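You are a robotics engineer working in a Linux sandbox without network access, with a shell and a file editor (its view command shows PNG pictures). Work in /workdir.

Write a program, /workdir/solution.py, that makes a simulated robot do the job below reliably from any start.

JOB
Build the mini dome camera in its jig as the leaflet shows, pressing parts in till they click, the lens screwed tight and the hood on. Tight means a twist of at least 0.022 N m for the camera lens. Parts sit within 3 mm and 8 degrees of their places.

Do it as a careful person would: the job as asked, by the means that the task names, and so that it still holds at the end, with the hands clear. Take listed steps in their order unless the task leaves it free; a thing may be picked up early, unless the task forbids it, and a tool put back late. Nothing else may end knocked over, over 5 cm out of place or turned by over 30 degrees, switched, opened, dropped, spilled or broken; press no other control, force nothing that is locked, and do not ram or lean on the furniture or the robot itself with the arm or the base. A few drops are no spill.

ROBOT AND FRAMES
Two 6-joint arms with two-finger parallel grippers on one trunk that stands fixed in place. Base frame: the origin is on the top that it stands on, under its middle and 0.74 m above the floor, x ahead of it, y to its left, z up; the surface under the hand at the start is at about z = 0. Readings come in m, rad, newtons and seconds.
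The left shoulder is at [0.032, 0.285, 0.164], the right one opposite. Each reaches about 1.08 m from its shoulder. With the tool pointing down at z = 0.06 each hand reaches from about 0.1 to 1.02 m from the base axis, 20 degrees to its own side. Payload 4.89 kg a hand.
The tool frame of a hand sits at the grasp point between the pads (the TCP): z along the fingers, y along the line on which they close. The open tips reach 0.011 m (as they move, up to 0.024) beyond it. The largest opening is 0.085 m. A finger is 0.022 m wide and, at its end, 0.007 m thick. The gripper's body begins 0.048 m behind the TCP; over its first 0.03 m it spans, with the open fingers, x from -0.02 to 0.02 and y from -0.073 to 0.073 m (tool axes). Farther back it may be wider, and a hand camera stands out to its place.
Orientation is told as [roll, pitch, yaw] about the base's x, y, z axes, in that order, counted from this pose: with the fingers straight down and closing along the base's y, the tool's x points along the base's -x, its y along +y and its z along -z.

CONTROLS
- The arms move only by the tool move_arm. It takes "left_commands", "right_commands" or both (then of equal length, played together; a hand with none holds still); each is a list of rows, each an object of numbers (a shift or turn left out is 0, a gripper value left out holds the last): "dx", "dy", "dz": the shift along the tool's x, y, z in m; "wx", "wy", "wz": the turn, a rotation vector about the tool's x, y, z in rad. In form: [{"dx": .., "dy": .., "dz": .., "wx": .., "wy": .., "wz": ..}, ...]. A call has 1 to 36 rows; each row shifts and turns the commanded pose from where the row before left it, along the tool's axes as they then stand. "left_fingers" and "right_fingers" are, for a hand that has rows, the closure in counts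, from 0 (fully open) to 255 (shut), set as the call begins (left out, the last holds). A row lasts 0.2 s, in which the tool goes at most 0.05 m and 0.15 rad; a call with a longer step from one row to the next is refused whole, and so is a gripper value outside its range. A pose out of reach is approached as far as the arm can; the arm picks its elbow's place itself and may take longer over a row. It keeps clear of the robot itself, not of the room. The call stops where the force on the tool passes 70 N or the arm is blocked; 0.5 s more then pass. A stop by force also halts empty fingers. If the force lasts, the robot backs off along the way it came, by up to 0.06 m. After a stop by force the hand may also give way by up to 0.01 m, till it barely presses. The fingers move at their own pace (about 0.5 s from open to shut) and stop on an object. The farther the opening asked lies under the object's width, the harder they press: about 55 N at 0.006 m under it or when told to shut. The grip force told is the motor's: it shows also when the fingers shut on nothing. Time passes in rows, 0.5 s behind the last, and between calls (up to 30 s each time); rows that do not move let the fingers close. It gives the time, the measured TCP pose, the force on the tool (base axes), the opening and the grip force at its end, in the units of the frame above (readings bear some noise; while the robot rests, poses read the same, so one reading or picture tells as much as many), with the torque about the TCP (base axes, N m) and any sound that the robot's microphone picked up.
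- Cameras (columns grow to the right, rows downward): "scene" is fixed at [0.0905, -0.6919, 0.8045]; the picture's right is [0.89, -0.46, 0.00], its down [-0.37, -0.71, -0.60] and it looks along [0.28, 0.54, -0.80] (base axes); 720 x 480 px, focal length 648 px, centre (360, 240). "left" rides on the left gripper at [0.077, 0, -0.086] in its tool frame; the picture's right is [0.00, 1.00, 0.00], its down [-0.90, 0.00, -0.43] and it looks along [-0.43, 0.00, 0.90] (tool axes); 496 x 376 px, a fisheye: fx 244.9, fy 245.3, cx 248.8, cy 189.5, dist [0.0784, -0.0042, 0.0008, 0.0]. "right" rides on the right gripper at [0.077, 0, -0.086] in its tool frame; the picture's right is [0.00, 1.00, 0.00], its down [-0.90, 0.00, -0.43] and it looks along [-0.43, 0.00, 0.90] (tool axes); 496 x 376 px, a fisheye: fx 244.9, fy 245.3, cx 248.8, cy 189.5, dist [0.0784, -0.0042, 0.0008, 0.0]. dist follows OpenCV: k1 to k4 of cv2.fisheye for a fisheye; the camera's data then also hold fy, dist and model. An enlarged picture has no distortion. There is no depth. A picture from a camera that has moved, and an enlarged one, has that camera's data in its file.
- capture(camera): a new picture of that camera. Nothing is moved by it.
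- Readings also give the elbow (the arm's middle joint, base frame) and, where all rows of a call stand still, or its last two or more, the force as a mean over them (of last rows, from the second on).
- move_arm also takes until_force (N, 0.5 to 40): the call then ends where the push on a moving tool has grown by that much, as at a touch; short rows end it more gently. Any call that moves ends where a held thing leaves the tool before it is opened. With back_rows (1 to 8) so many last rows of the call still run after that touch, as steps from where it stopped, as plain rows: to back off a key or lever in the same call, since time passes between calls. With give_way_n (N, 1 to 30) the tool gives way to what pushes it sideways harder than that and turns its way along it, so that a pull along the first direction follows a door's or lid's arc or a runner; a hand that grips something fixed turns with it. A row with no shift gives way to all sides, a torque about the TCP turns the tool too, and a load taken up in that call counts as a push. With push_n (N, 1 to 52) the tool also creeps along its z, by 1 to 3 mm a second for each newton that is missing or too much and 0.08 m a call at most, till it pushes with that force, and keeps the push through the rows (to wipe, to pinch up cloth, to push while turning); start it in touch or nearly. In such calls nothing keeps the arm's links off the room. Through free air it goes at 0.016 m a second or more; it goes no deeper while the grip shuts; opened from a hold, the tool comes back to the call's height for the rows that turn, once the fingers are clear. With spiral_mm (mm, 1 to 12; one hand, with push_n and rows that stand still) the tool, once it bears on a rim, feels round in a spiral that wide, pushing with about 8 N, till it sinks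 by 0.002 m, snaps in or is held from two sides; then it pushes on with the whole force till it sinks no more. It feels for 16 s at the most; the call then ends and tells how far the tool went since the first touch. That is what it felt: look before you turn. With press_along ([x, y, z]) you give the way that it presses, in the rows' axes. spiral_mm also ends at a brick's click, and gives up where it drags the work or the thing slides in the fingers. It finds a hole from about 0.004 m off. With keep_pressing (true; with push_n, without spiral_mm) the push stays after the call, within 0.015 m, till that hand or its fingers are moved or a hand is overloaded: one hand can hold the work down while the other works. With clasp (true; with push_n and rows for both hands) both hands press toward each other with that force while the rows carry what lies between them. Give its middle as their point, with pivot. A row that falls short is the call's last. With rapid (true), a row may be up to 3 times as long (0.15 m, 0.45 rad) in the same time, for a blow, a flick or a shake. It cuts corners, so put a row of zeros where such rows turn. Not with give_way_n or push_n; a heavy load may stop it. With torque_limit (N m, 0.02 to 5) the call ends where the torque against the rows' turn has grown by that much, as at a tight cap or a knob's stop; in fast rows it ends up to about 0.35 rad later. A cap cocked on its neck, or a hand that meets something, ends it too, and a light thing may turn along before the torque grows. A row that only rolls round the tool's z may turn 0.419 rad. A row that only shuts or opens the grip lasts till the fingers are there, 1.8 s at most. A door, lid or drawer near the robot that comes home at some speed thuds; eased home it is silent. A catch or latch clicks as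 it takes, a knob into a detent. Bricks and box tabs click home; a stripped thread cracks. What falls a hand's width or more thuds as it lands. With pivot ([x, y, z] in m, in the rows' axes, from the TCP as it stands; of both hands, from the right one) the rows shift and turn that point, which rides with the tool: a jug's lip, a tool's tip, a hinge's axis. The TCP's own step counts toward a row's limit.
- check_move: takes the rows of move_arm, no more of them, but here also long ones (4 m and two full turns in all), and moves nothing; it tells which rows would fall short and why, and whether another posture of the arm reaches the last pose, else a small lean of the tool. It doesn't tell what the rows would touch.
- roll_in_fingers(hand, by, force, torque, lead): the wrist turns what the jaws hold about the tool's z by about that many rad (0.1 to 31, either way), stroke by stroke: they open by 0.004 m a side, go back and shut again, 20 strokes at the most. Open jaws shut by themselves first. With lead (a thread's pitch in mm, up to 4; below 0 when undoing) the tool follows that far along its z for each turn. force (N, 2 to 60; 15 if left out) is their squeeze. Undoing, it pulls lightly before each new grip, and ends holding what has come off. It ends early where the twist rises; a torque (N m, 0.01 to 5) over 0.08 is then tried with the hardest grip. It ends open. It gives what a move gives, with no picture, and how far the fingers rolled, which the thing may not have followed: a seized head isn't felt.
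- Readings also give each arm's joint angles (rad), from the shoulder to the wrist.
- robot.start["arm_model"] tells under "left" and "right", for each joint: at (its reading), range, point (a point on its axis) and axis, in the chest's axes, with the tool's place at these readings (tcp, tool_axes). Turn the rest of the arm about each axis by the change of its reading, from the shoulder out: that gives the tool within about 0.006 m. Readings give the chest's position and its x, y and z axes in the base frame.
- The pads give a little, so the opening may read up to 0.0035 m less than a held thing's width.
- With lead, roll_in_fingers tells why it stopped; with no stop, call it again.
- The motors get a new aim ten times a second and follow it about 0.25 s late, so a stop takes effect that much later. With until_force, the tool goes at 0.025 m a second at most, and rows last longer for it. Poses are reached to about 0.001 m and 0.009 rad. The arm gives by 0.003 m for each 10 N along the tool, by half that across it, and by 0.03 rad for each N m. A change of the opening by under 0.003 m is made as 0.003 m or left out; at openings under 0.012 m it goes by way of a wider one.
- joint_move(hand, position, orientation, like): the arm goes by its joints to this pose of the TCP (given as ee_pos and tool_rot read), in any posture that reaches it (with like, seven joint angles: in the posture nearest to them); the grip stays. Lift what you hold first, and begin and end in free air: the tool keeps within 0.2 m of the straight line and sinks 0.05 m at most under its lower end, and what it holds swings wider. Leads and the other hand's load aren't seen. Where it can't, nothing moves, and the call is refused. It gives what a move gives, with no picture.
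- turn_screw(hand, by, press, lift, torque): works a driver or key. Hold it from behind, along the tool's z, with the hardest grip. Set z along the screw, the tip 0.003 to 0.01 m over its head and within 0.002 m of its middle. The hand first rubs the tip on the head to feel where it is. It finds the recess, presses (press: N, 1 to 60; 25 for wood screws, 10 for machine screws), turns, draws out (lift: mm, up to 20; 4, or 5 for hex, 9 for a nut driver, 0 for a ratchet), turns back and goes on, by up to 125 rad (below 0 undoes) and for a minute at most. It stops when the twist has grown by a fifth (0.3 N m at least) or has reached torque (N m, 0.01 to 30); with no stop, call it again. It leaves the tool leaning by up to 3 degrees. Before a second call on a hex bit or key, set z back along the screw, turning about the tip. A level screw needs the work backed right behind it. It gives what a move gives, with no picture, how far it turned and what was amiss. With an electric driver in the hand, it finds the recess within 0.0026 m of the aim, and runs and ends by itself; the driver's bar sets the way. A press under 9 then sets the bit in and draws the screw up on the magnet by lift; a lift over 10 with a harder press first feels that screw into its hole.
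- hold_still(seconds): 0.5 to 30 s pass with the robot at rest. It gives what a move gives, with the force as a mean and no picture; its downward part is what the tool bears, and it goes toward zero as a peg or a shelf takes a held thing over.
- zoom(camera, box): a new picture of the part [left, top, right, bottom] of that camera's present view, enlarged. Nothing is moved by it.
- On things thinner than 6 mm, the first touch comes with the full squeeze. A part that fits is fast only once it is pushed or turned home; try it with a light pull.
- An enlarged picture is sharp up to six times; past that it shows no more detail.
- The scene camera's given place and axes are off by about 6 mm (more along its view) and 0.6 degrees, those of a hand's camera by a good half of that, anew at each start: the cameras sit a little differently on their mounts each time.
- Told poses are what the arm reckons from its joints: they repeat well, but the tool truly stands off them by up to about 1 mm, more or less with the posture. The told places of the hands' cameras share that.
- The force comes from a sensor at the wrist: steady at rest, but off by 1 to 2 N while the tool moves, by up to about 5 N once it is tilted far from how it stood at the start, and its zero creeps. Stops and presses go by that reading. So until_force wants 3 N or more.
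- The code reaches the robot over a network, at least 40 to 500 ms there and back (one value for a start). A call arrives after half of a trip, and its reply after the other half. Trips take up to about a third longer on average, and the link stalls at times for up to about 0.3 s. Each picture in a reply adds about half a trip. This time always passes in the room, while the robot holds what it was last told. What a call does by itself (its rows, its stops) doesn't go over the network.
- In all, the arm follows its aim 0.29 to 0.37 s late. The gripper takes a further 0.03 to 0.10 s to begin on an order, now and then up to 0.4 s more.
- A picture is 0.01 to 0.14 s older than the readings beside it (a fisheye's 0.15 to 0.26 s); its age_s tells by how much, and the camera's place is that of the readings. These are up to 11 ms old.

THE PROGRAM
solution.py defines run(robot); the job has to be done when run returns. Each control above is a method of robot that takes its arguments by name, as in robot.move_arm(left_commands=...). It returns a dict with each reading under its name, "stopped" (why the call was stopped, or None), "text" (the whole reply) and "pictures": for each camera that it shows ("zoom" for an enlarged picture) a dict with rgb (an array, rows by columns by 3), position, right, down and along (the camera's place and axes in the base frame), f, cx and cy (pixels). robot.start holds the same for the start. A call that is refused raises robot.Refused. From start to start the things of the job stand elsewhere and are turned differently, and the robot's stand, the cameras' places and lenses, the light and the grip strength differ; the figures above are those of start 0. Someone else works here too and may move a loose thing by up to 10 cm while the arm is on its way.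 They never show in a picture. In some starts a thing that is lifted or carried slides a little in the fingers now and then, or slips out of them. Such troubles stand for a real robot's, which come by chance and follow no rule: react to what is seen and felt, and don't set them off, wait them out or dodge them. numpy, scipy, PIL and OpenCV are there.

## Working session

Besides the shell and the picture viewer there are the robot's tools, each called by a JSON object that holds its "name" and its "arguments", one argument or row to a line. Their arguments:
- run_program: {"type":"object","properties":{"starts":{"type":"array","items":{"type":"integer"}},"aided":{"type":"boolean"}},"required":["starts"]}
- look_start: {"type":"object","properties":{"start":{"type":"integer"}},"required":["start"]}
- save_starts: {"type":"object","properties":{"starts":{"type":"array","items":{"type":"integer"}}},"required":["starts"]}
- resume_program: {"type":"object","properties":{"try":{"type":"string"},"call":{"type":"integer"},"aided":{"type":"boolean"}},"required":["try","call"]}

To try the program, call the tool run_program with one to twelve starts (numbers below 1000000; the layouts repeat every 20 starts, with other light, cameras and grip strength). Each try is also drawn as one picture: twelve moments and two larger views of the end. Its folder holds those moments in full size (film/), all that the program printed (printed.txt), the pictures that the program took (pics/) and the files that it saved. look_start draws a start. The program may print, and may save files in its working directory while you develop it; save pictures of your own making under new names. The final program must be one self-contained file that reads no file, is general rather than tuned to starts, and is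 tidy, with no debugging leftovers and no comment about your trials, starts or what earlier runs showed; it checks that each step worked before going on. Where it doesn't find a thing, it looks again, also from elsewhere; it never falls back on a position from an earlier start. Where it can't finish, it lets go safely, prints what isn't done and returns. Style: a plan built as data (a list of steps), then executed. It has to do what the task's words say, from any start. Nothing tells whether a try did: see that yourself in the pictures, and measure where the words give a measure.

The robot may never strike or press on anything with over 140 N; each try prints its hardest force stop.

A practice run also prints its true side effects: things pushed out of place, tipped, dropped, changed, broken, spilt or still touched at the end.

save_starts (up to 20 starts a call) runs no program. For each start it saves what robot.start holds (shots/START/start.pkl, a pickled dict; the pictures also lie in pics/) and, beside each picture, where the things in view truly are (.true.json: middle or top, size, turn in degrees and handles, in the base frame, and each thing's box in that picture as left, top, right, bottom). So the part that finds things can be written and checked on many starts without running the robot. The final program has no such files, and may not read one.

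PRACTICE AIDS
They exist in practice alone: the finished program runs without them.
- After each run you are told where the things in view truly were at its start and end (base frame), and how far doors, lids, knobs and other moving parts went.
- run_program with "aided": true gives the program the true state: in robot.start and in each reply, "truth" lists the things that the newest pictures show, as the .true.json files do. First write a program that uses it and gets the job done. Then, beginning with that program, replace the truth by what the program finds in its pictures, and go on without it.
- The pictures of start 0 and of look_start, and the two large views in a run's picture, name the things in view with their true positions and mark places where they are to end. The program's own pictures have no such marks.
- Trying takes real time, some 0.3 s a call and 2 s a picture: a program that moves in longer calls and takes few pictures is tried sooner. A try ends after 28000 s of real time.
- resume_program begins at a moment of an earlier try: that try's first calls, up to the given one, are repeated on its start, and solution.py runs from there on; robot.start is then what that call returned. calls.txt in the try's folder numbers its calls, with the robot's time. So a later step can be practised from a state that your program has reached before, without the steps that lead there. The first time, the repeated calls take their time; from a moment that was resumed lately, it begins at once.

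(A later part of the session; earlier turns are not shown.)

```bash
cd /workdir; cat > tab.py <<'E'
import json,pickle
import numpy as np
allT=[]
for i in range(20):
    T={}
    for c in ['scene','right','left']:
        for t in json.load(open(f'shots/{i}/pics/000_{c}.true.json'))['things']: T[t['name']]=t
    allT.append(T)
    s=pickle.load(open(f'shots/{i}/start.pkl','rb'))
    b=T['dome kit board']
    B=T['mini dome base']
    print(i,'board',b['centre'],b['yaw'],'base',B['centre'],B.get('yaw'),'leaf',T.get('dome leaflet',{}).get('centre'),T.get('dome leaflet',{}).get('yaw'), s['left_ee_pos'],s['right_ee_pos'], s['pictures']['scene']['position'])
names=sorted({n for T in allT for n in T})
print(names)
for n in names:
    if n in('dome kit board','dome leaflet','mini dome base'): continue
    print(n)
    for i,T in enumerate(allT):
        if n not in T: print('  ',i,'--'); continue
        t=T[n]; b=T['dome kit board']; a=np.radians(b['yaw']+90); R=np.array([[np.cos(a),np.sin(a)],[-np.sin(a),np.cos(a)]])
        p=R@(np.array(t['centre'][:2])-b['centre'][:2])
        print('  ',i,np.round(p*1000).astype(int),t['centre'][2],t.get('yaw'),t.get('tilt'),t['foot_top_z'],t['size'] if i<2 else '',{k:v for k,v in t.items() if k not in('name','centre','size','yaw','tilt','foot_top_z','box')} or '')
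E
python3 tab.py
```

```text
0 board [0.305, -0.12, 0.011] -90.0 base [0.252, -0.12, 0.024] -90.0 leaf [0.574, -0.107, 0.133] -89.0 [0.5289, 0.1876, 0.2874] [0.5282, -0.1893, 0.33] [ 0.0905 -0.6919  0.8045]
1 board [0.305, -0.02, 0.011] -90.0 base [0.252, -0.02, 0.024] -90.0 leaf [0.57, -0.02, 0.133] -90.0 [0.4849, 0.4152, 0.2635] [0.557, -0.0683, 0.2962] [-0.0268 -0.7182  0.6275]
2 board [0.355, -0.07, 0.011] -90.0 base [0.302, -0.07, 0.024] -90.0 leaf [0.62, -0.073, 0.133] -90.0 [0.6478, 0.4232, 0.3242] [0.5485, -0.1176, 0.3422] [0.0119 0.0614 1.1146]
3 board [0.305, -0.12, 0.011] -90.0 base [0.252, -0.12, 0.024] -90.0 leaf [0.57, -0.12, 0.133] -90.0 [0.5417, 0.1462, 0.2931] [0.5288, -0.187, 0.3416] [ 0.0246 -0.7247  0.7288]
4 board [0.355, -0.07, 0.011] -90.0 base [0.302, -0.07, 0.024] -90.0 leaf [0.625, -0.089, 0.133] -90.0 [0.5229, 0.2029, 0.3203] [0.533, -0.2737, 0.3232] [ 0.1383 -0.762   0.6577]
5 board [0.355, -0.07, 0.011] -90.0 base [0.302, -0.07, 0.024] -90.0 leaf [0.629, -0.04, 0.133] -91.0 [0.582, 0.3849, 0.2926] [0.5434, -0.1395, 0.2806] [-0.0166 -0.6797  0.7142]
6 board [0.355, -0.17, 0.011] -90.0 base [0.302, -0.17, 0.024] -90.0 leaf [0.62, -0.17, 0.133] -90.0 [0.5291, 0.1861, 0.3334] [0.5538, -0.304, 0.3093] [-0.0469  0.2321  0.9004]
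7 board [0.305, -0.02, 0.011] -90.0 base [0.252, -0.02, 0.024] -90.0 leaf [0.576, -0.025, 0.133] -91.0 [0.4925, 0.5227, 0.3012] [0.561, -0.0257, 0.3128] [-0.0958  0.0086  0.8381]
8 board [0.355, -0.02, 0.011] -90.0 base [0.302, -0.02, 0.024] -90.0 leaf [0.628, -0.016, 0.133] -91.0 [0.4695, 0.4067, 0.2762] [0.4738, -0.0284, 0.2956] [0.0059 0.7531 0.6771]
9 board [0.355, -0.02, 0.011] -90.0 base [0.302, -0.02, 0.024] -90.0 leaf [0.623, -0.086, 0.133] -89.0 [0.5286, 0.2906, 0.3402] [0.5508, -0.1045, 0.2898] [-0.0649  0.6998  0.5021]
10 board [0.305, -0.12, 0.011] -90.0 base [0.252, -0.12, 0.024] -90.0 leaf [0.574, -0.073, 0.133] -90.0 [0.5998, 0.3204, 0.2501] [0.5088, -0.2367, 0.2562] [-0.1461 -0.7107  0.7512]
11 board [0.305, -0.12, 0.011] -90.0 base [0.252, -0.12, 0.024] -90.0 leaf [0.575, -0.131, 0.133] -91.0 [0.5109, 0.2313, 0.2996] [0.5216, -0.2061, 0.2923] [-0.1672 -0.7711  0.6949]
12 board [0.305, -0.17, 0.011] -90.0 base [0.252, -0.17, 0.024] -90.0 leaf [0.575, -0.122, 0.133] -89.0 [0.4739, 0.0193, 0.2888] [0.334, -0.7402, 0.2544] [-0.1026  0.1694  0.9305]
13 board [0.305, -0.02, 0.011] -90.0 base [0.252, -0.02, 0.024] -90.0 leaf [0.572, -0.046, 0.133] -91.0 [0.5173, 0.217, 0.2794] [0.5272, -0.1916, 0.3004] [0.0099 0.0558 1.0149]
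14 board [0.305, -0.02, 0.011] -90.0 base [0.252, -0.02, 0.024] -90.0 leaf [0.574, -0.016, 0.133] -91.0 [0.5418, 0.4259, 0.3332] [0.4747, -0.0254, 0.3007] [-0.0287  0.1479  1.0767]
15 board [0.305, -0.02, 0.011] -90.0 base [0.252, -0.02, 0.024] -90.0 leaf [0.57, -0.02, 0.133] -90.0 [0.5696, 0.4602, 0.3053] [0.5526, -0.0966, 0.3065] [-0.0871  0.0347  1.0619]
16 board [0.355, 0.03, 0.011] -90.0 base [0.302, 0.03, 0.024] -90.0 leaf [0.62, 0.03, 0.133] -90.0 [0.465, 0.5603, 0.2647] [0.56, -0.0369, 0.2495] [0.0377 0.9626 0.4439]
17 board [0.355, -0.07, 0.011] -90.0 base [0.302, -0.07, 0.024] -90.0 leaf [0.62, -0.07, 0.133] -90.0 [0.6054, 0.3447, 0.3444] [0.5441, -0.1365, 0.2893] [ 0.0118 -0.7561  0.7652]
18 board [0.305, -0.12, 0.011] -90.0 base [0.252, -0.12, 0.024] -90.0 leaf [0.577, -0.088, 0.133] -90.0 [0.4844, 0.2825, 0.354] [0.5982, -0.1497, 0.2693] [0.0542 0.1693 1.0042]
19 board [0.355, -0.07, 0.011] -90.0 base [0.302, -0.07, 0.024] -90.0 leaf [0.62, -0.07, 0.133] -90.0 [0.6503, 0.3481, 0.3041] [0.5221, -0.2058, 0.2631] [0.0351 0.0916 1.0626]
['camera eyeball', 'camera lens', 'dome kit board', 'dome leaflet', 'dome liner', 'image sensor', 'infrared lamp ring', 'microphone', 'mini dome base', 'mini dome hood', 'pan ring', 'power module', 'round circuit board', 'sealing ring', 'speaker', 'teal t-shirt']
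camera eyeball
   0 [  26 -281] 0.022 -95.0 0 [0.008, 0.037] [0.047, 0.038, 0.029] 
   1 [ -41 -267] 0.022 36.0 0 [0.008, 0.037] [0.047, 0.038, 0.029] 
   2 [ -21 -183] 0.022 -153.0 0 [0.008, 0.037]  
   3 [  97 -297] 0.022 -31.0 0 [0.008, 0.037]  
   4 [ -26 -183] 0.022 -179.0 0 [0.008, 0.037]  
   5 [ 129 -244] 0.022 70.0 0 [0.008, 0.037]  
   6 [  -9 -236] 0.022 -78.0 0 [0.008, 0.037]  
   7 [ -29 -285] 0.022 -38.0 0 [0.008, 0.037]  
   8 [ -95 -270] 0.022 33.0 0 [0.008, 0.037]  
   9 [  96 -332] 0.022 97.0 0 [0.008, 0.037]  
   10 [  -2 -344] 0.022 -162.0 0 [0.008, 0.037]  
   11 [ -82 -205] 0.022 139.0 0 [0.008, 0.037]  
   12 [  94 -386] 0.015 139.0 50 [-0.016, 0.047]  
   13 [ -22 -306] 0.022 128.0 0 [0.008, 0.037]  
   14 [ -30 -169] 0.022 -33.0 0 [0.008, 0.037]  
   15 [ -19 -270] 0.022 -156.0 0 [0.008, 0.037]  
   16 [ 171 -291] 0.015 -68.0 50 [-0.016, 0.047]  
   17 [  -4 -254] 0.022 54.0 0 [0.008, 0.037]  
   18 [ -14 -147] 0.022 141.0 0 [0.008, 0.037]  
   19 [ -13 -290] 0.022 -138.0 0 [0.008, 0.037]  
camera lens
   0 [134 -85] 0.016 151.0 0 [0.008, 0.024] [0.017, 0.017, 0.016] 
   1 [133 -79] 0.016 81.0 0 [0.008, 0.024] [0.017, 0.017, 0.016] 
   2 [ 83 -90] 0.016 62.0 0 [0.008, 0.024]  
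   3 [  97 -129] 0.016 37.0 0 [0.008, 0.024]  
   4 [  76 -100] 0.016 -48.0 0 [0.008, 0.024]  
   5 [138  73] 0.016 93.0 0 [0.008, 0.024]  
   6 [ 136 -137] 0.016 -136.0 0 [0.008, 0.024]  
   7 [  89 -136] 0.016 -45.0 0 [0.008, 0.024]  
   8 [ 31 -87] 0.016 63.0 0 [0.008, 0.024]  
   9 [  86 -103] 0.016 -166.0 0 [0.008, 0.024]  
   10 [  90 -108] 0.016 -166.0 0 [0.008, 0.024]  
   11 [ 142 -100] 0.016 49.0 0 [0.008, 0.024]  
   12 [ 127 -135] 0.016 -63.0 0 [0.008, 0.024]  
   13 [ 139 -150] 0.016 12.0 0 [0.008, 0.024]  
   14 [ 144 -192] 0.016 26.0 0 [0.008, 0.024]  
   15 [ 82 -97] 0.016 -159.0 0 [0.008, 0.024]  
   16 [ 128 -127] 0.016 -179.0 0 [0.008, 0.024]  
   17 [ 136 -191] 0.016 2.0 0 [0.008, 0.024]  
   18 [28 68] 0.016 110.0 0 [0.008, 0.024]  
   19 [  84 -121] 0.016 -172.0 0 [0.008, 0.024]  
dome liner
   0 [ -98 -282] 0.022 -11.0 0 [0.008, 0.035] [0.053, 0.053, 0.027] 
   1 [ 121 -324] 0.022 57.0 0 [0.008, 0.035] [0.053, 0.053, 0.027] 
   2 [ -33 -318] 0.022 75.0 0 [0.008, 0.035]  
   3 [ -12 -304] 0.022 116.0 0 [0.008, 0.035]  
   4 [ -33 -316] 0.022 -51.0 0 [0.008, 0.035]  
   5 [ -29 -280] 0.022 -78.0 0 [0.008, 0.035]  
   6 [  57 -337] 0.022 -91.0 0 [0.008, 0.035]  
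   7 [  92 -254] 0.022 -52.0 0 [0.008, 0.035]  
   8 [  61 -323] 0.022 88.0 0 [0.008, 0.035]  
   9 [ 114 -247] 0.022 -173.0 0 [0.008, 0.035]  
   10 [ -88 -240] 0.022 164.0 0 [0.008, 0.035]  
   11 [ -38 -122] 0.022 -7.0 0 [0.008, 0.035]  
   12 [  20 -310] 0.022 -81.0 0 [0.008, 0.035]  
   13 [  99 -341] 0.022 -20.0 0 [0.008, 0.035]  
   14 [  15 -307] 0.022 15.0 0 [0.008, 0.035]  
   15 [  92 -279] 0.022 44.0 0 [0.008, 0.035]  
   16 [ -50 -125] 0.022 -42.0 0 [0.008, 0.035]  
   17 [  46 -353] 0.022 125.0 0 [0.008, 0.035]  
   18 [  21 -291] 0.022 -47.0 0 [0.008, 0.035]  
   19 [  82 -281] 0.022 37.0 0 [0.008, 0.035]  
image sensor
   0 [ 102 -119] 0.017 89.0 0 [0.008, 0.025] [0.017, 0.017, 0.017] 
   1 [  72 -122] 0.017 90.0 0 [0.008, 0.025] [0.017, 0.017, 0.017] 
   2 [127 -74] 0.017 178.0 0 [0.008, 0.025]  
   3 [139 -77] 0.017 -67.0 0 [0.008, 0.025]  
   4 [  93 -193] 0.017 -139.0 0 [0.008, 0.025]  
   5 [ 135 -188] 0.017 -53.0 0 [0.008, 0.025]  
   6 [101 -75] 0.017 -172.0 0 [0.008, 0.025]  
   7 [  49 -139] 0.017 -129.0 0 [0.008, 0.025]  
   8 [  96 -179] 0.017 -72.0 0 [0.008, 0.025]  
   9 [  45 -110] 0.017 -78.0 0 [0.008, 0.025]  
   10 [ 141 -153] 0.017 -82.0 0 [0.008, 0.025]  
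   11 [  60 -112] 0.017 -78.0 0 [0.008, 0.025]  
   12 [ 120 -202] 0.017 64.0 0 [0.008, 0.025]  
   13 [  41 -143] 0.017 87.0 0 [0.008, 0.025]  
   14 [128 -79] 0.017 15.0 0 [0.008, 0.025]  
   15 [ 134 -175] 0.017 -5.0 0 [0.008, 0.025]  
   16 [121 -95] 0.017 101.0 0 [0.008, 0.025]  
   17 [ 101 -123] 0.017 165.0 0 [0.008, 0.025]  
   18 [146 -85] 0.017 175.0 0 [0.008, 0.025]  
   19 [ 119 -197] 0.017 60.0 0 [0.008, 0.025]  
infrared lamp ring
   0 [  45 -180] 0.021 -90.0 0 [0.018, 0.024] [0.031, 0.031, 0.006] 
   1 [  45 -180] 0.021 -90.0 0 [0.018, 0.024] [0.031, 0.031, 0.006] 
   2 [  45 -180] 0.021 -90.0 0 [0.018, 0.024]  
   3 [  45 -180] 0.021 -90.0 0 [0.018, 0.024]  
   4 [  45 -180] 0.021 -90.0 0 [0.018, 0.024]  
   5 [  45 -180] 0.021 -90.0 0 [0.018, 0.024]  
   6 [  45 -180] 0.021 -90.0 0 [0.018, 0.024]  
   7 [  45 -180] 0.021 -90.0 0 [0.018, 0.024]  
   8 [  45 -180] 0.021 -90.0 0 [0.018, 0.024]  
   9 [  45 -180] 0.021 -90.0 0 [0.018, 0.024]  
   10 [  45 -180] 0.021 -90.0 0 [0.018, 0.024]  
   11 [  45 -180] 0.021 -90.0 0 [0.018, 0.024]  
   12 [  45 -180] 0.021 -90.0 0 [0.018, 0.024]  
   13 [  45 -180] 0.021 -90.0 0 [0.018, 0.024]  
   14 [  45 -180] 0.021 -90.0 0 [0.018, 0.024]  
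   15 [  45 -180] 0.021 -90.0 0 [0.018, 0.024]  
   16 [  45 -180] 0.021 -90.0 0 [0.018, 0.024]  
   17 [  45 -180] 0.021 -90.0 0 [0.018, 0.024]  
   18 [  45 -180] 0.021 -90.0 0 [0.018, 0.024]  
   19 [  45 -180] 0.021 -90.0 0 [0.018, 0.024]  
microphone
   0 [-73 334] 0.012 84.0 90 [0.008, 0.016] [0.008, 0.008, 0.014] 
   1 [-10 197] 0.012 -137.0 90 [0.008, 0.016] [0.008, 0.008, 0.014] 
   2 [-59 261] 0.012 -29.0 90 [0.007, 0.017]  
   3 [-43 131] 0.012 73.0 90 [0.007, 0.017]  
   4 [-80 127] 0.012 -20.0 90 [0.008, 0.016]  
   5 [-42 313] 0.012 -172.0 90 [0.008, 0.016]  
   6 [ 29 373] 0.004 103.0 90 [-0.002, 0.01]  
   7 [-55 274] 0.012 -144.0 90 [0.007, 0.017]  
   8 [-83 330] 0.012 122.0 90 [0.007, 0.017]  
   9 [-32 136] 0.012 -177.0 90 [0.008, 0.016]  
   10 [ 84 367] 0.004 86.0 90 [-0.002, 0.01]  
   11 [148 303] 0.012 103.0 90 [0.007, 0.017]  
   12 [-27 -70] 0.012 -150.0 90 [0.008, 0.016]  
   13 [-28 -87] 0.012 151.0 90 [0.008, 0.016]  
   14 [-44 149] 0.012 -103.0 90 [0.007, 0.017]  
   15 [142 304] 0.012 134.0 90 [0.007, 0.017]  
   16 [-46 266] 0.012 159.0 90 [0.007, 0.017]  
   17 [-30 291] 0.012 12.0 90 [0.008, 0.016]  
   18 [-18 314] 0.012 108.0 90 [0.007, 0.017]  
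   19 [-27 288] 0.012 -104.0 90 [0.008, 0.016]  
mini dome hood
   0 [85  0] 0.047 -90.0 0 [0.008, 0.085] [0.099, 0.099, 0.077] 
   1 [85  0] 0.047 -90.0 0 [0.008, 0.085] [0.099, 0.099, 0.077] 
   2 [85  0] 0.047 -90.0 0 [0.008, 0.085]  
   3 [85  0] 0.047 -90.0 0 [0.008, 0.085]  
   4 [100  28] 0.047 82.0 0 [0.008, 0.085]  
   5 [ 91 -21] 0.047 66.0 0 [0.008, 0.085]  
   6 [101  52] 0.047 93.0 0 [0.008, 0.085]  
   7 [ 93 -29] 0.047 81.0 0 [0.008, 0.085]  
   8 [68 53] 0.047 3.0 0 [0.008, 0.085]  
   9 [85  0] 0.047 -90.0 0 [0.008, 0.085]  
   10 [85  0] 0.047 -90.0 0 [0.008, 0.085]  
   11 [85  0] 0.047 -90.0 0 [0.008, 0.085]  
   12 [85  0] 0.047 -90.0 0 [0.008, 0.085]  
   13 [ 75 -29] 0.047 89.0 0 [0.008, 0.085]  
   14 [85  0] 0.047 -90.0 0 [0.008, 0.085]  
   15 [85  0] 0.047 -90.0 0 [0.008, 0.085]  
   16 [85  0] 0.047 -90.0 0 [0.008, 0.085]  
   17 [85  0] 0.047 -90.0 0 [0.008, 0.085]  
   18 [91 -8] 0.047 88.0 0 [0.008, 0.085]  
   19 [85  0] 0.047 -90.0 0 [0.008, 0.085]  
pan ring
   0 [ -29 -113] 0.024 28.0 0 [0.008, 0.039] [0.052, 0.052, 0.031] 
   1 [ 129 -235] 0.024 179.0 0 [0.008, 0.039] [0.052, 0.052, 0.031] 
   2 [  89 -347] 0.024 -172.0 0 [0.008, 0.039]  
   3 [ -30 -126] 0.024 -116.0 0 [0.008, 0.039]  
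   4 [-43 -94] 0.024 97.0 0 [0.008, 0.039]  
   5 [ -50 -125] 0.024 -75.0 0 [0.008, 0.039]  
   6 [ -50 -125] 0.024 -75.0 0 [0.008, 0.039]  
   7 [ -50 -125] 0.024 -75.0 0 [0.008, 0.039]  
   8 [ 147 -301] 0.024 135.0 0 [0.008, 0.039]  
   9 [ -10 -111] 0.024 -80.0 0 [0.008, 0.039]  
   10 [-92 108] 0.024 57.0 0 [0.008, 0.039]  
   11 [  38 -370] 0.022 174.0 14 [0.0, 0.044]  
   12 [ -63 -321] 0.024 -16.0 0 [0.008, 0.039]  
   13 [ -81 -181] 0.024 -177.0 0 [0.008, 0.039]  
   14 [ 139 -271] 0.024 -28.0 0 [0.008, 0.039]  
   15 [  -8 -111] 0.024 45.0 0 [0.008, 0.039]  
   16 [   5 -366] 0.022 175.0 16 [0.0, 0.045]  
   17 [-126 -267] 0.024 119.0 0 [0.008, 0.039]  
   18 [ -94 -284] 0.024 112.0 0 [0.008, 0.039]  
   19 [-128 -267] 0.024 13.0 0 [0.008, 0.039]  
power module
   0 [-19 147] 0.011 -129.0 90 [0.008, 0.014] [0.006, 0.02, 0.017] 
   1 [158 259] 0.009 3.0 180 [0.0, 0.017] [0.006, 0.02, 0.017] 
   2 [ 32 374] 0.003 -11.0 90 [0.0, 0.006]  
   3 [-52  97] 0.011 106.0 90 [0.008, 0.014]  
   4 [-6 74] 0.011 -32.0 90 [0.008, 0.014]  
   5 [165 329] 0.003 -166.0 90 [0.0, 0.006]  
   6 [-78 301] 0.011 32.0 90 [0.008, 0.014]  
   7 [-89 193] 0.011 -168.0 90 [0.008, 0.014]  
   8 [-71 145] 0.011 39.0 90 [0.008, 0.014]  
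   9 [138 250] 0.011 137.0 90 [0.008, 0.014]  
   10 [ -5 267] 0.011 -128.0 90 [0.008, 0.014]  
   11 [141 250] 0.011 -139.0 90 [0.008, 0.014]  
   12 [ -53 -152] 0.011 98.0 90 [0.008, 0.014]  
   13 [-31 161] 0.011 -129.0 90 [0.008, 0.014]  
   14 [-24 250] 0.011 -164.0 90 [0.008, 0.014]  
   15 [-60 212] 0.011 116.0 90 [0.008, 0.014]  
   16 [ 18 367] 0.008 90.0 97 [0.0, 0.016]  
   17 [ -32 -171] 0.011 9.0 90 [0.008, 0.014]  
   18 [-87 173] 0.011 -76.0 90 [0.008, 0.014]  
   19 [140 263] 0.011 149.0 90 [0.008, 0.014]  
round circuit board
   0 [ 65 150] 0.025 -70.0 0 [0.018, 0.032] [0.082, 0.082, 0.014] 
   1 [102 115] 0.021 7.0 9 [0.006, 0.036] [0.082, 0.082, 0.014] 
   2 [ 54 199] 0.023 -169.0 5 [0.012, 0.033]  
   3 [ 83 201] 0.023 -157.0 5 [0.011, 0.034]  
   4 [ 65 150] 0.025 -70.0 0 [0.018, 0.032]  
   5 [ 65 150] 0.025 -70.0 0 [0.018, 0.032]  
   6 [ 46 209] 0.025 -49.0 8 [0.011, 0.038]  
   7 [ 57 210] 0.023 -91.0 5 [0.012, 0.035]  
   8 [ 60 210] 0.023 111.0 3 [0.014, 0.032]  
   9 [ 65 150] 0.025 -70.0 0 [0.018, 0.032]  
   10 [ 65 150] 0.025 -70.0 0 [0.018, 0.032]  
   11 [113 108] 0.015 90.0 0 [0.008, 0.022]  
   12 [ 65 150] 0.025 -70.0 0 [0.018, 0.032]  
   13 [ 65 150] 0.025 -70.0 0 [0.018, 0.032]  
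   14 [ 48 217] 0.02 -105.0 8 [0.006, 0.034]  
   15 [101 202] 0.02 0.0 7 [0.006, 0.034]  
   16 [ 74 203] 0.023 50.0 6 [0.011, 0.036]  
   17 [ 65 150] 0.025 -70.0 0 [0.018, 0.032]  
   18 [ 36 200] 0.021 143.0 8 [0.007, 0.034]  
   19 [ 65 150] 0.025 -70.0 0 [0.018, 0.032]  
sealing ring
   0 [ 65 285] 0.018 -90.0 0 [0.016, 0.019] [0.099, 0.099, 0.003] 
   1 [ 65 285] 0.018 -90.0 0 [0.016, 0.019] [0.099, 0.099, 0.003] 
   2 [ 65 282] 0.027 -90.0 21 [0.008, 0.047]  
   3 [ 65 283] 0.028 -90.0 22 [0.008, 0.048]  
   4 [ 65 285] 0.018 -90.0 0 [0.016, 0.019]  
   5 [ 65 285] 0.018 -90.0 0 [0.016, 0.019]  
   6 [ 65 283] 0.028 -90.0 22 [0.008, 0.048]  
   7 [ 65 282] 0.028 -90.0 22 [0.008, 0.048]  
   8 [ 65 282] 0.028 -90.0 22 [0.008, 0.048]  
   9 [ 65 285] 0.018 -90.0 0 [0.016, 0.019]  
   10 [ 65 285] 0.018 -90.0 0 [0.016, 0.019]  
   11 [ 65 285] 0.018 -90.0 0 [0.016, 0.019]  
   12 [ 65 285] 0.018 -90.0 0 [0.016, 0.019]  
   13 [ 65 285] 0.018 -90.0 0 [0.016, 0.019]  
   14 [ 65 284] 0.024 -90.0 12 [0.011, 0.036]  
   15 [ 65 285] 0.018 -90.0 0 [0.016, 0.019]  
   16 [ 65 282] 0.028 -91.0 22 [0.008, 0.048]  
   17 [ 65 285] 0.018 -90.0 0 [0.016, 0.019]  
   18 [ 65 285] 0.018 -90.0 0 [0.016, 0.019]  
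   19 [ 65 285] 0.018 -90.0 0 [0.016, 0.019]  
speaker
   0 [141 272] 0.015 -68.0 0 [0.008, 0.021] [0.012, 0.012, 0.013] 
   1 [ -10 -156] 0.015 162.0 0 [0.008, 0.021] [0.012, 0.012, 0.013] 
   2 [165 288] 0.007 123.0 0 [0.0, 0.013]  
   3 [-55 225] 0.015 -121.0 0 [0.008, 0.021]  
   4 [-35 286] 0.015 -158.0 0 [0.008, 0.021]  
   5 [-64 146] 0.015 6.0 0 [0.008, 0.021]  
   6 [-82 221] 0.015 64.0 0 [0.008, 0.021]  
   7 [-73 150] 0.015 -161.0 0 [0.008, 0.021]  
   8 [-24  77] 0.015 9.0 0 [0.008, 0.021]  
   9 [-52 343] 0.015 125.0 0 [0.008, 0.021]  
   10 [-70 207] 0.015 -15.0 0 [0.008, 0.021]  
   11 [ 1 99] 0.015 -117.0 0 [0.008, 0.021]  
   12 [-63 168] 0.015 -135.0 0 [0.008, 0.021]  
   13 [-92  86] 0.015 9.0 0 [0.008, 0.021]  
   14 [137 317] 0.015 -10.0 0 [0.008, 0.021]  
   15 [-94 308] 0.015 156.0 0 [0.008, 0.021]  
   16 [-44 322] 0.015 -70.0 0 [0.008, 0.021]  
   17 [-28  87] 0.015 -170.0 0 [0.008, 0.021]  
   18 [-56 145] 0.015 28.0 0 [0.008, 0.021]  
   19 [ -3 355] 0.015 -55.0 0 [0.008, 0.021]  
teal t-shirt
   0 --Traceback (most recent call last):
  File "/workdir/tab.py", line 22, in <module>
    print('  ',i,np.round(p*1000).astype(int),t['centre'][2],t.get('yaw'),t.get('tilt'),t['foot_top_z'],t['size'] if i<2 else '',{k:v for k,v in t.items() if k not in('name','centre','size','yaw','tilt','foot_top_z','box')} or '')
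                                                                                        ~^^^^^^^^^^^^^^
KeyError: 'foot_top_z'
```

```bash
cd /workdir; mkdir -p dev; cat > dev/lib0.py <<'E'
import numpy as np, cv2, time
from scipy.spatial.transform import Rotation as Rot
R0=np.diag([-1.,1.,-1.])
def rpy(r,p,y): return Rot.from_euler('xyz',[r,p,y]).as_matrix()@R0
class H:
    def __init__(s,robot):
        s.r=robot; s.last=robot.start
    def pose(s,h): return np.array(s.last[h+'_ee_pos']), rpy(*s.last[h+'_tool_rot'])
    def rows(s,h,p,R,step=0.045,astep=0.14,p0=None,Ra=None):
        if p0 is None: p0,Ra=s.pose(h)
        p=np.array(p,float)
        w=Rot.from_matrix(Ra.T@R).as_rotvec()
        n=int(max(1,np.ceil(np.linalg.norm(p-p0)/step),np.ceil(np.linalg.norm(w)/astep)))
        out=[]
        for i in range(n):
            Ri=Ra@Rot.from_rotvec(w*i/n).as_matrix()
            d=Ri.T@(p-p0)/n
            out.append(dict(dx=float(d[0]),dy=float(d[1]),dz=float(d[2]),wx=float(w[0]/n),wy=float(w[1]/n),wz=float(w[2]/n)))
        return out
    def go(s,h,p,R=None,fingers=None,step=0.045,**k):
        if R is None: R=s.pose(h)[1]
        rows=s.rows(h,p,R,step)
        while rows:
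            a={h+'_commands':rows[:36]}; rows=rows[36:]
            if fingers is not None: a[h+'_fingers']=fingers
            s.last=s.r.move_arm(**a,**k)
        print('go',h,np.round(p,4),'->',s.last[h+'_ee_pos'],s.last[h+'_tool_rot'],s.last['stopped'],'t',s.last['clock'])
        return s.last
E
cat dev/lib0.py > solution.py; cat >> solution.py <<'E'
def run(robot):
    h=H(robot)
    r=h.go('right',[0.45,-0.45,0.33])
    print(r['text']); print(r.keys(), r['pictures'].keys())
    r=h.go('right',[0.42,-0.12,0.25],rpy(0,-0.5,0))
    r=robot.capture(camera='right'); print(r['text']); print({k:(v if k!='rgb' else v.shape) for k,v in r['pictures']['right'].items()})
    for bx in [[60,60,250,200],[240,60,430,200],[60,160,250,300],[240,160,430,300]]:
        r=robot.zoom(camera='right',box=bx)
    print(r['text']); print({k:(v if k!='rgb' else v.shape) for k,v in r['pictures']['zoom'].items()})
E
```

```text
(no output)
```

{"name": "run_program", "arguments": {
  "starts": [0]
}}

```text
start 0: the program ran to its end; ended at 8 s after 7 calls; force stops 0; side effects: none; picture: runs/002_start0/film.png
truly, at the start (base frame, m): sealing ring middle [0.37, 0.165, 0.018], turned -90.0 degrees; infrared lamp ring middle [0.35, -0.3, 0.021], turned -90.0 degrees; dome liner middle [0.207, -0.402, 0.022], turned -11.0 degrees; round circuit board middle [0.37, 0.03, 0.025], turned -70.0 degrees; power module middle [0.286, 0.027, 0.011], turned -129.0 degrees; speaker middle [0.446, 0.152, 0.015], turned -68.0 degrees; microphone middle [0.232, 0.214, 0.012], turned 84.0 degrees; pan ring middle [0.276, -0.233, 0.024], turned 28.0 degrees; camera eyeball middle [0.331, -0.401, 0.022], turned -95.0 degrees; image sensor middle [0.407, -0.239, 0.017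], turned 89.0 degrees; camera lens middle [0.439, -0.205, 0.016], turned 151.0 degrees; mini dome hood middle [0.39, -0.12, 0.047], turned -90.0 degrees; dome leaflet middle [0.574, -0.107, 0.133], turned -89.0 degrees; dome kit board middle [0.305, -0.12, 0.011], turned -90.0 degrees; mini dome base middle [0.252, -0.12, 0.024], turned -90.0 degrees
truly, at the end (base frame, m): sealing ring middle [0.37, 0.165, 0.018], turned -90.0 degrees; infrared lamp ring middle [0.35, -0.3, 0.021], turned -90.0 degrees; dome liner middle [0.207, -0.402, 0.022], turned -11.0 degrees; round circuit board middle [0.37, 0.03, 0.025], turned -70.0 degrees; power module middle [0.286, 0.027, 0.011], turned -129.0 degrees; speaker middle [0.446, 0.152, 0.015], turned -68.0 degrees; microphone middle [0.232, 0.214, 0.012], turned 84.0 degrees; pan ring middle [0.276, -0.233, 0.024], turned 28.0 degrees; camera eyeball middle [0.331, -0.401, 0.022], turned -95.0 degrees; image sensor middle [0.407, -0.239, 0.017], turned 89.0 degrees; camera lens middle [0.439, -0.205, 0.016], turned 151.0 degrees; mini dome hood middle [0.39, -0.12, 0.047], turned -90.0 degrees; dome leaflet middle [0.574, -0.107, 0.133], turned -89.0 degrees; dome kit board middle [0.305, -0.12, 0.011], turned -90.0 degrees; mini dome base middle [0.252, -0.12, 0.024], turned -90.0 degrees
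go right [ 0.45 -0.45  0.33] -> [0.4493, -0.4498, 0.3292] [0.003, -0.002, 0.0] None t 2.3
clock: 2.3
left_ee_pos: [0.529, 0.1876, 0.2874]
left_tool_rot: [0.0, 0.0, 0.0]
left_contact_force: [0.1, 0.0, -0.1]
left_ft_torque: [0.0, 0.02, 0.0]
left_grip_width: 0.0853
left_gripper_force: 0.0
left_joint angles: [0.201, 0.044, 0.0, 1.679, 1.723, 1.571, 0.201]
left_elbow: [0.0759, 0.4089, 0.5889]
right_ee_pos: [0.4493, -0.4498, 0.3292]
right_tool_rot: [0.003, -0.002, 0.0]
right_contact_force: [-0.9, 0.0, -0.4]
right_ft_torque: [-0.01, -0.12, 0.01]
right_grip_width: 0.0853
right_gripper_force: 0.0
right_joint angles: [-0.429, -0.3, 0.0, 1.868, 1.567, 1.567, -0.429]
right_elbow: [-0.0511, -0.3609, 0.5701]
right joints allow a turn about the tool's z of: [3.491, -2.618]
chest position: [0.0, 0.0, 0.1642]
chest axes: [[1.0, -0.0001, 0.0], [0.0001, 1.0, 0.0], [0.0, 0.0, 1.0]]
dict_keys(['stopped', 'text', 'clock', 'left_ee_pos', 'left_tool_rot', 'left_contact_force', 'left_ft_torque', 'left_grip_width', 'left_gripper_force', 'left_joint angles', 'left_elbow', 'right_ee_pos', 'right_tool_rot', 'right_contact_force', 'right_ft_torque', 'right_grip_width', 'right_gripper_force', 'right_joint angles', 'right_elbow', "right joints allow a turn about the tool's z of", 'chest position', 'chest axes', 'pictures']) dict_keys([])
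go right [ 0.42 -0.12  0.25] -> [0.4197, -0.1201, 0.2501] [-0.004, -0.497, 0.002] None t 4.9
taken
{'position': array([ 0.3116, -0.1195,  0.2894]), 'right': array([ 6.e-04,  1.e+00, -2.e-04]), 'down': array([ 5.882e-01, -2.000e-04,  8.087e-01]), 'along': array([ 8.087e-01, -6.000e-04, -5.882e-01]), 'f': 244.9, 'cx': 248.8, 'cy': 189.5, 'fy': 245.3, 'dist': array([ 0.0784, -0.0042,  0.0008,  0.    ]), 'model': 'fisheye', 'age_s': 0.255, 'rgb': (376, 496, 3)}
2.11 times; it has an f, cx and cy of its own
{'position': array([ 0.3117, -0.1196,  0.2894]), 'right': array([ 4.e-04,  1.e+00, -2.e-04]), 'down': array([ 5.882e-01, -1.000e-04,  8.087e-01]), 'along': array([ 8.087e-01, -5.000e-04, -5.882e-01]), 'f': 516.6, 'cx': 19.3, 'cy': 139.2, 'age_s': 0.259, 'rgb': (496, 496, 3)}
```

```bash
cd /workdir; ls -R runs; cat runs/002_start0/calls.txt; cat runs/002_start0/pics/*zoom*.json | head -c 1500
```

```text
runs:
002_start0

runs/002_start0:
calls.txt
film
film.png
pics
printed.txt
solution.py

runs/002_start0/film:
00_0s.png
01_0s.png
02_0s.png
03_5s.png
04_5s.png
05_5s.png
06_5s.png
07_5s.png
08_5s.png
09_8s.png
10_8s.png
11_8s.png

runs/002_start0/pics:
000_left.json
000_left.png
000_right.json
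000_right.png
000_scene.json
000_scene.png
003_right.json
003_right.png
005_zoom.json
005_zoom.png
006_zoom.json
006_zoom.png
007_zoom.json
007_zoom.png
008_zoom.json
008_zoom.png
1 2.3 s move_arm
2 4.9 s move_arm
3 5.2 s capture
4 5.7 s zoom
5 6.2 s zoom
6 6.7 s zoom
7 7.2 s zoom
{"position": [0.3117, -0.1196, 0.2894], "right": [0.0005, 1.0, -0.0001], "down": [0.5882, -0.0002, 0.8087], "along": [0.8087, -0.0004, -0.5882], "f": 492.0, "cx": 493.1, "cy": 404.2, "age_s": 0.252}{"position": [0.3117, -0.1196, 0.2894], "right": [0.0005, 1.0, -0.0002], "down": [0.5882, -0.0001, 0.8087], "along": [0.8087, -0.0005, -0.5882], "f": 503.3, "cx": 19.3, "cy": 405.2, "age_s": 0.227}{"position": [0.3117, -0.1196, 0.2894], "right": [0.0004, 1.0, -0.0002], "down": [0.5882, -0.0001, 0.8087], "along": [0.8087, -0.0005, -0.5882], "f": 505.4, "cx": 493.3, "cy": 139.8, "age_s": 0.248}{"position": [0.3117, -0.1196, 0.2894], "right": [0.0004, 1.0, -0.0002], "down": [0.5882, -0.0001, 0.8087], "along": [0.8087, -0.0005, -0.5882], "f": 516.6, "cx": 19.3, "cy": 139.2, "age_s": 0.259}
```

View /workdir/runs/002_start0/pics/003_right.png

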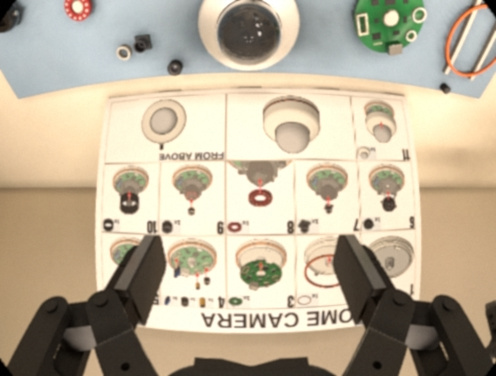

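View /workdir/runs/002_start0/film.png

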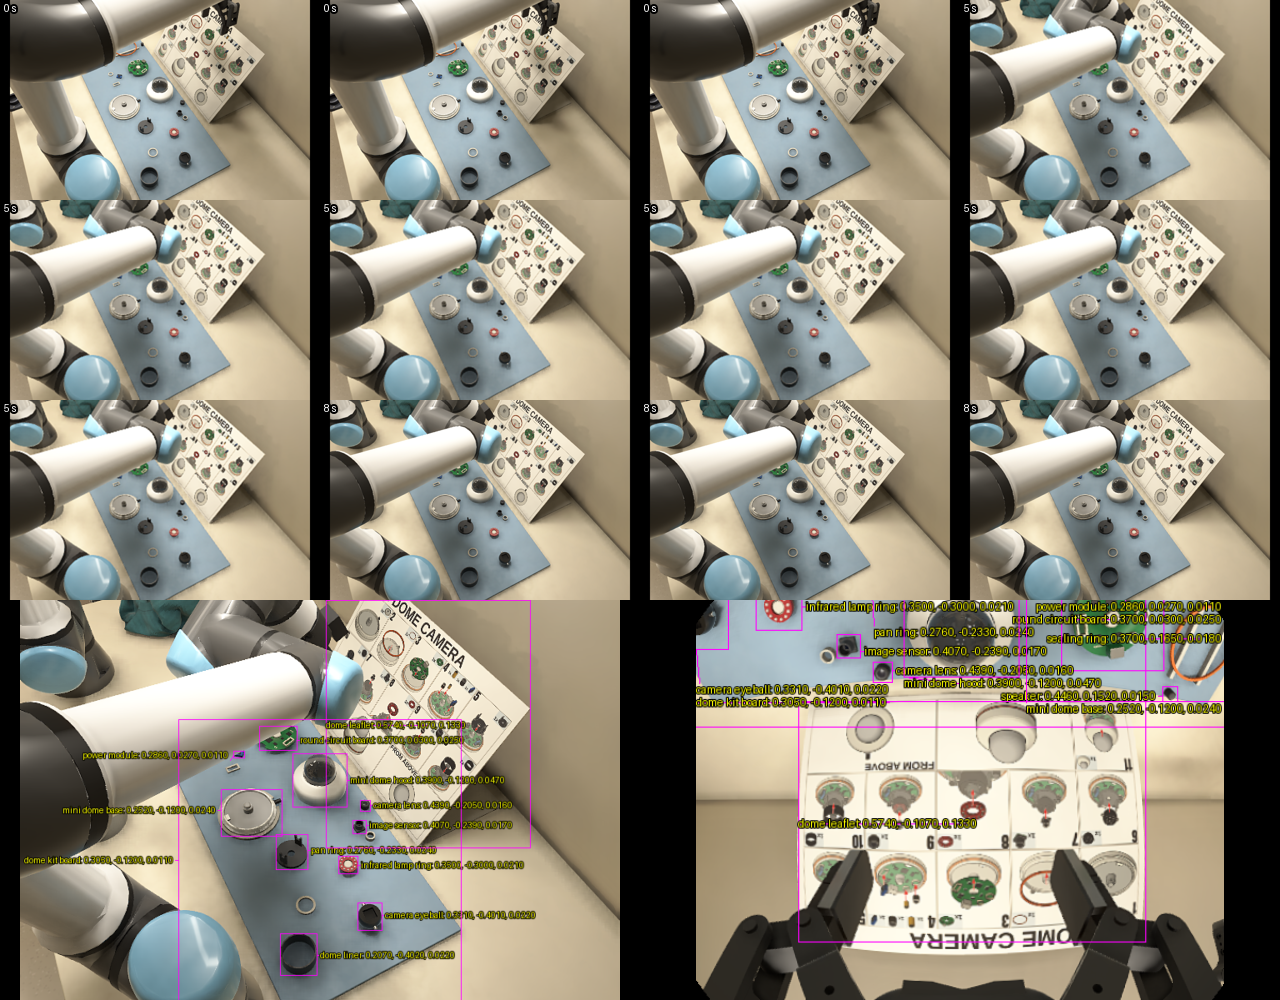

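```bash
cd /workdir; cat >> dev/lib0.py <<'E'
def project(c,P):
    d=np.atleast_2d(P)-c['position']
    x,y,z=d@c['right'],d@c['down'],d@c['along']
    if c.get('model')=='fisheye':
        r=np.hypot(x,y)+1e-12; th=np.arctan2(r,z); k=c['dist']
        td=th*(1+k[0]*th**2+k[1]*th**4+k[2]*th**6+k[3]*th**8)
        return np.stack([c['cx']+c['f']*td*x/r,c['cy']+c['fy']*td*y/r],-1)
    return np.stack([c['cx']+c['f']*x/z,c['cy']+c['f']*y/z],-1)
def zoom_at(robot,cam,c,P,half):
    u,v=project(c,P)[0]
    u=np.clip(u,half,496-half); v=np.clip(v,half,376-half)
    return robot.zoom(camera=cam,box=[int(u-half),int(v-half),int(u+half),int(v+half)])['pictures']['zoom']
def save(n,a): cv2.imwrite(n,cv2.cvtColor(np.ascontiguousarray(a),cv2.COLOR_RGB2BGR))
E
cat dev/lib0.py > solution.py; cat >> solution.py <<'E'
def run(robot):
    h=H(robot)
    h.go('right',[0.42,-0.11,0.33])
    r=h.go('right',[0.45,-0.11,0.33],rpy(0,-0.7,0))
    c=robot.capture(camera='right')['pictures']['right']
    ims=[]
    lo=np.array([0.482,0,0.005]);hi=np.array([0.668,0,0.262])
    for f in (0.745,0.46,0.16):
        for y in (0.16,0.08,0,-0.08,-0.16):
            P=lo+(hi-lo)*f+[0,-0.107+y,0]
            ims.append(zoom_at(robot,'right',c,P,41)['rgb'][::-1,::-1])
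    for k in range(3): save(f'leaf{k}.png',np.hstack(ims[5*k:5*k+5]))
E
```

```text
(no output)
```

{"name": "run_program", "arguments": {
  "starts": [0]
}}

```text
start 0: the program ran to its end; ended at 11 s after 18 calls; force stops 0; side effects: none; picture: runs/003_start0/film.png
truly, at the start (base frame, m): sealing ring middle [0.37, 0.165, 0.018], turned -90.0 degrees; infrared lamp ring middle [0.35, -0.3, 0.021], turned -90.0 degrees; dome liner middle [0.207, -0.402, 0.022], turned -11.0 degrees; round circuit board middle [0.37, 0.03, 0.025], turned -70.0 degrees; power module middle [0.286, 0.027, 0.011], turned -129.0 degrees; speaker middle [0.446, 0.152, 0.015], turned -68.0 degrees; microphone middle [0.232, 0.214, 0.012], turned 84.0 degrees; pan ring middle [0.276, -0.233, 0.024], turned 28.0 degrees; camera eyeball middle [0.331, -0.401, 0.022], turned -95.0 degrees; image sensor middle [0.407, -0.239, 0.017], turned 89.0 degrees; camera lens middle [0.439, -0.205, 0.016], turned 151.0 degrees; mini dome hood middle [0.39, -0.12, 0.047], turned -90.0 degrees; dome leaflet middle [0.574, -0.107, 0.133], turned -89.0 degrees; dome kit board middle [0.305, -0.12, 0.011], turned -90.0 degrees; mini dome base middle [0.252, -0.12, 0.024], turned -90.0 degrees
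truly, at the end (base frame, m): sealing ring middle [0.37, 0.165, 0.018], turned -90.0 degrees; infrared lamp ring middle [0.35, -0.3, 0.021], turned -90.0 degrees; dome liner middle [0.207, -0.402, 0.022], turned -11.0 degrees; round circuit board middle [0.37, 0.03, 0.025], turned -70.0 degrees; power module middle [0.286, 0.027, 0.011], turned -129.0 degrees; speaker middle [0.446, 0.152, 0.015], turned -68.0 degrees; microphone middle [0.232, 0.214, 0.012], turned 84.0 degrees; pan ring middle [0.276, -0.233, 0.024], turned 28.0 degrees; camera eyeball middle [0.331, -0.401, 0.022], turned -95.0 degrees; image sensor middle [0.407, -0.239, 0.017], turned 89.0 degrees; camera lens middle [0.439, -0.205, 0.016], turned 151.0 degrees; mini dome hood middle [0.39, -0.12, 0.047], turned -90.0 degrees; dome leaflet middle [0.574, -0.107, 0.133], turned -89.0 degrees; dome kit board middle [0.305, -0.12, 0.011], turned -90.0 degrees; mini dome base middle [0.252, -0.12, 0.024], turned -90.0 degrees
go right [ 0.42 -0.11  0.33] -> [0.4198, -0.1101, 0.3296] [-0.002, -0.002, 0.0] None t 1.5
go right [ 0.45 -0.11  0.33] -> [0.4502, -0.1107, 0.3305] [0.0, -0.695, 0.004] None t 3.4
```

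```bash
cd /workdir; ls runs/003_start0 . ; f=$(find . -name leaf0.png | head -1); d=$(dirname $f); python3 -c "
import cv2,numpy as np
a=[cv2.imread('$d/leaf%d.png'%k) for k in range(3)]
t=[a[k][:,496*i:496*i+496] for k in range(3) for i in range(5)]
cv2.imwrite('pics/la.png',np.vstack([np.hstack(t[0:3]),np.hstack(t[3:6])]))
cv2.imwrite('pics/lb.png',np.vstack([np.hstack(t[6:9]),np.hstack(t[9:12])]))
"
```

```text
.:
dev
pics
runs
shots
solution.py
start0
tab.py

runs/003_start0:
calls.txt
film
film.png
leaf0.png
leaf1.png
leaf2.png
pics
printed.txt
solution.py
```

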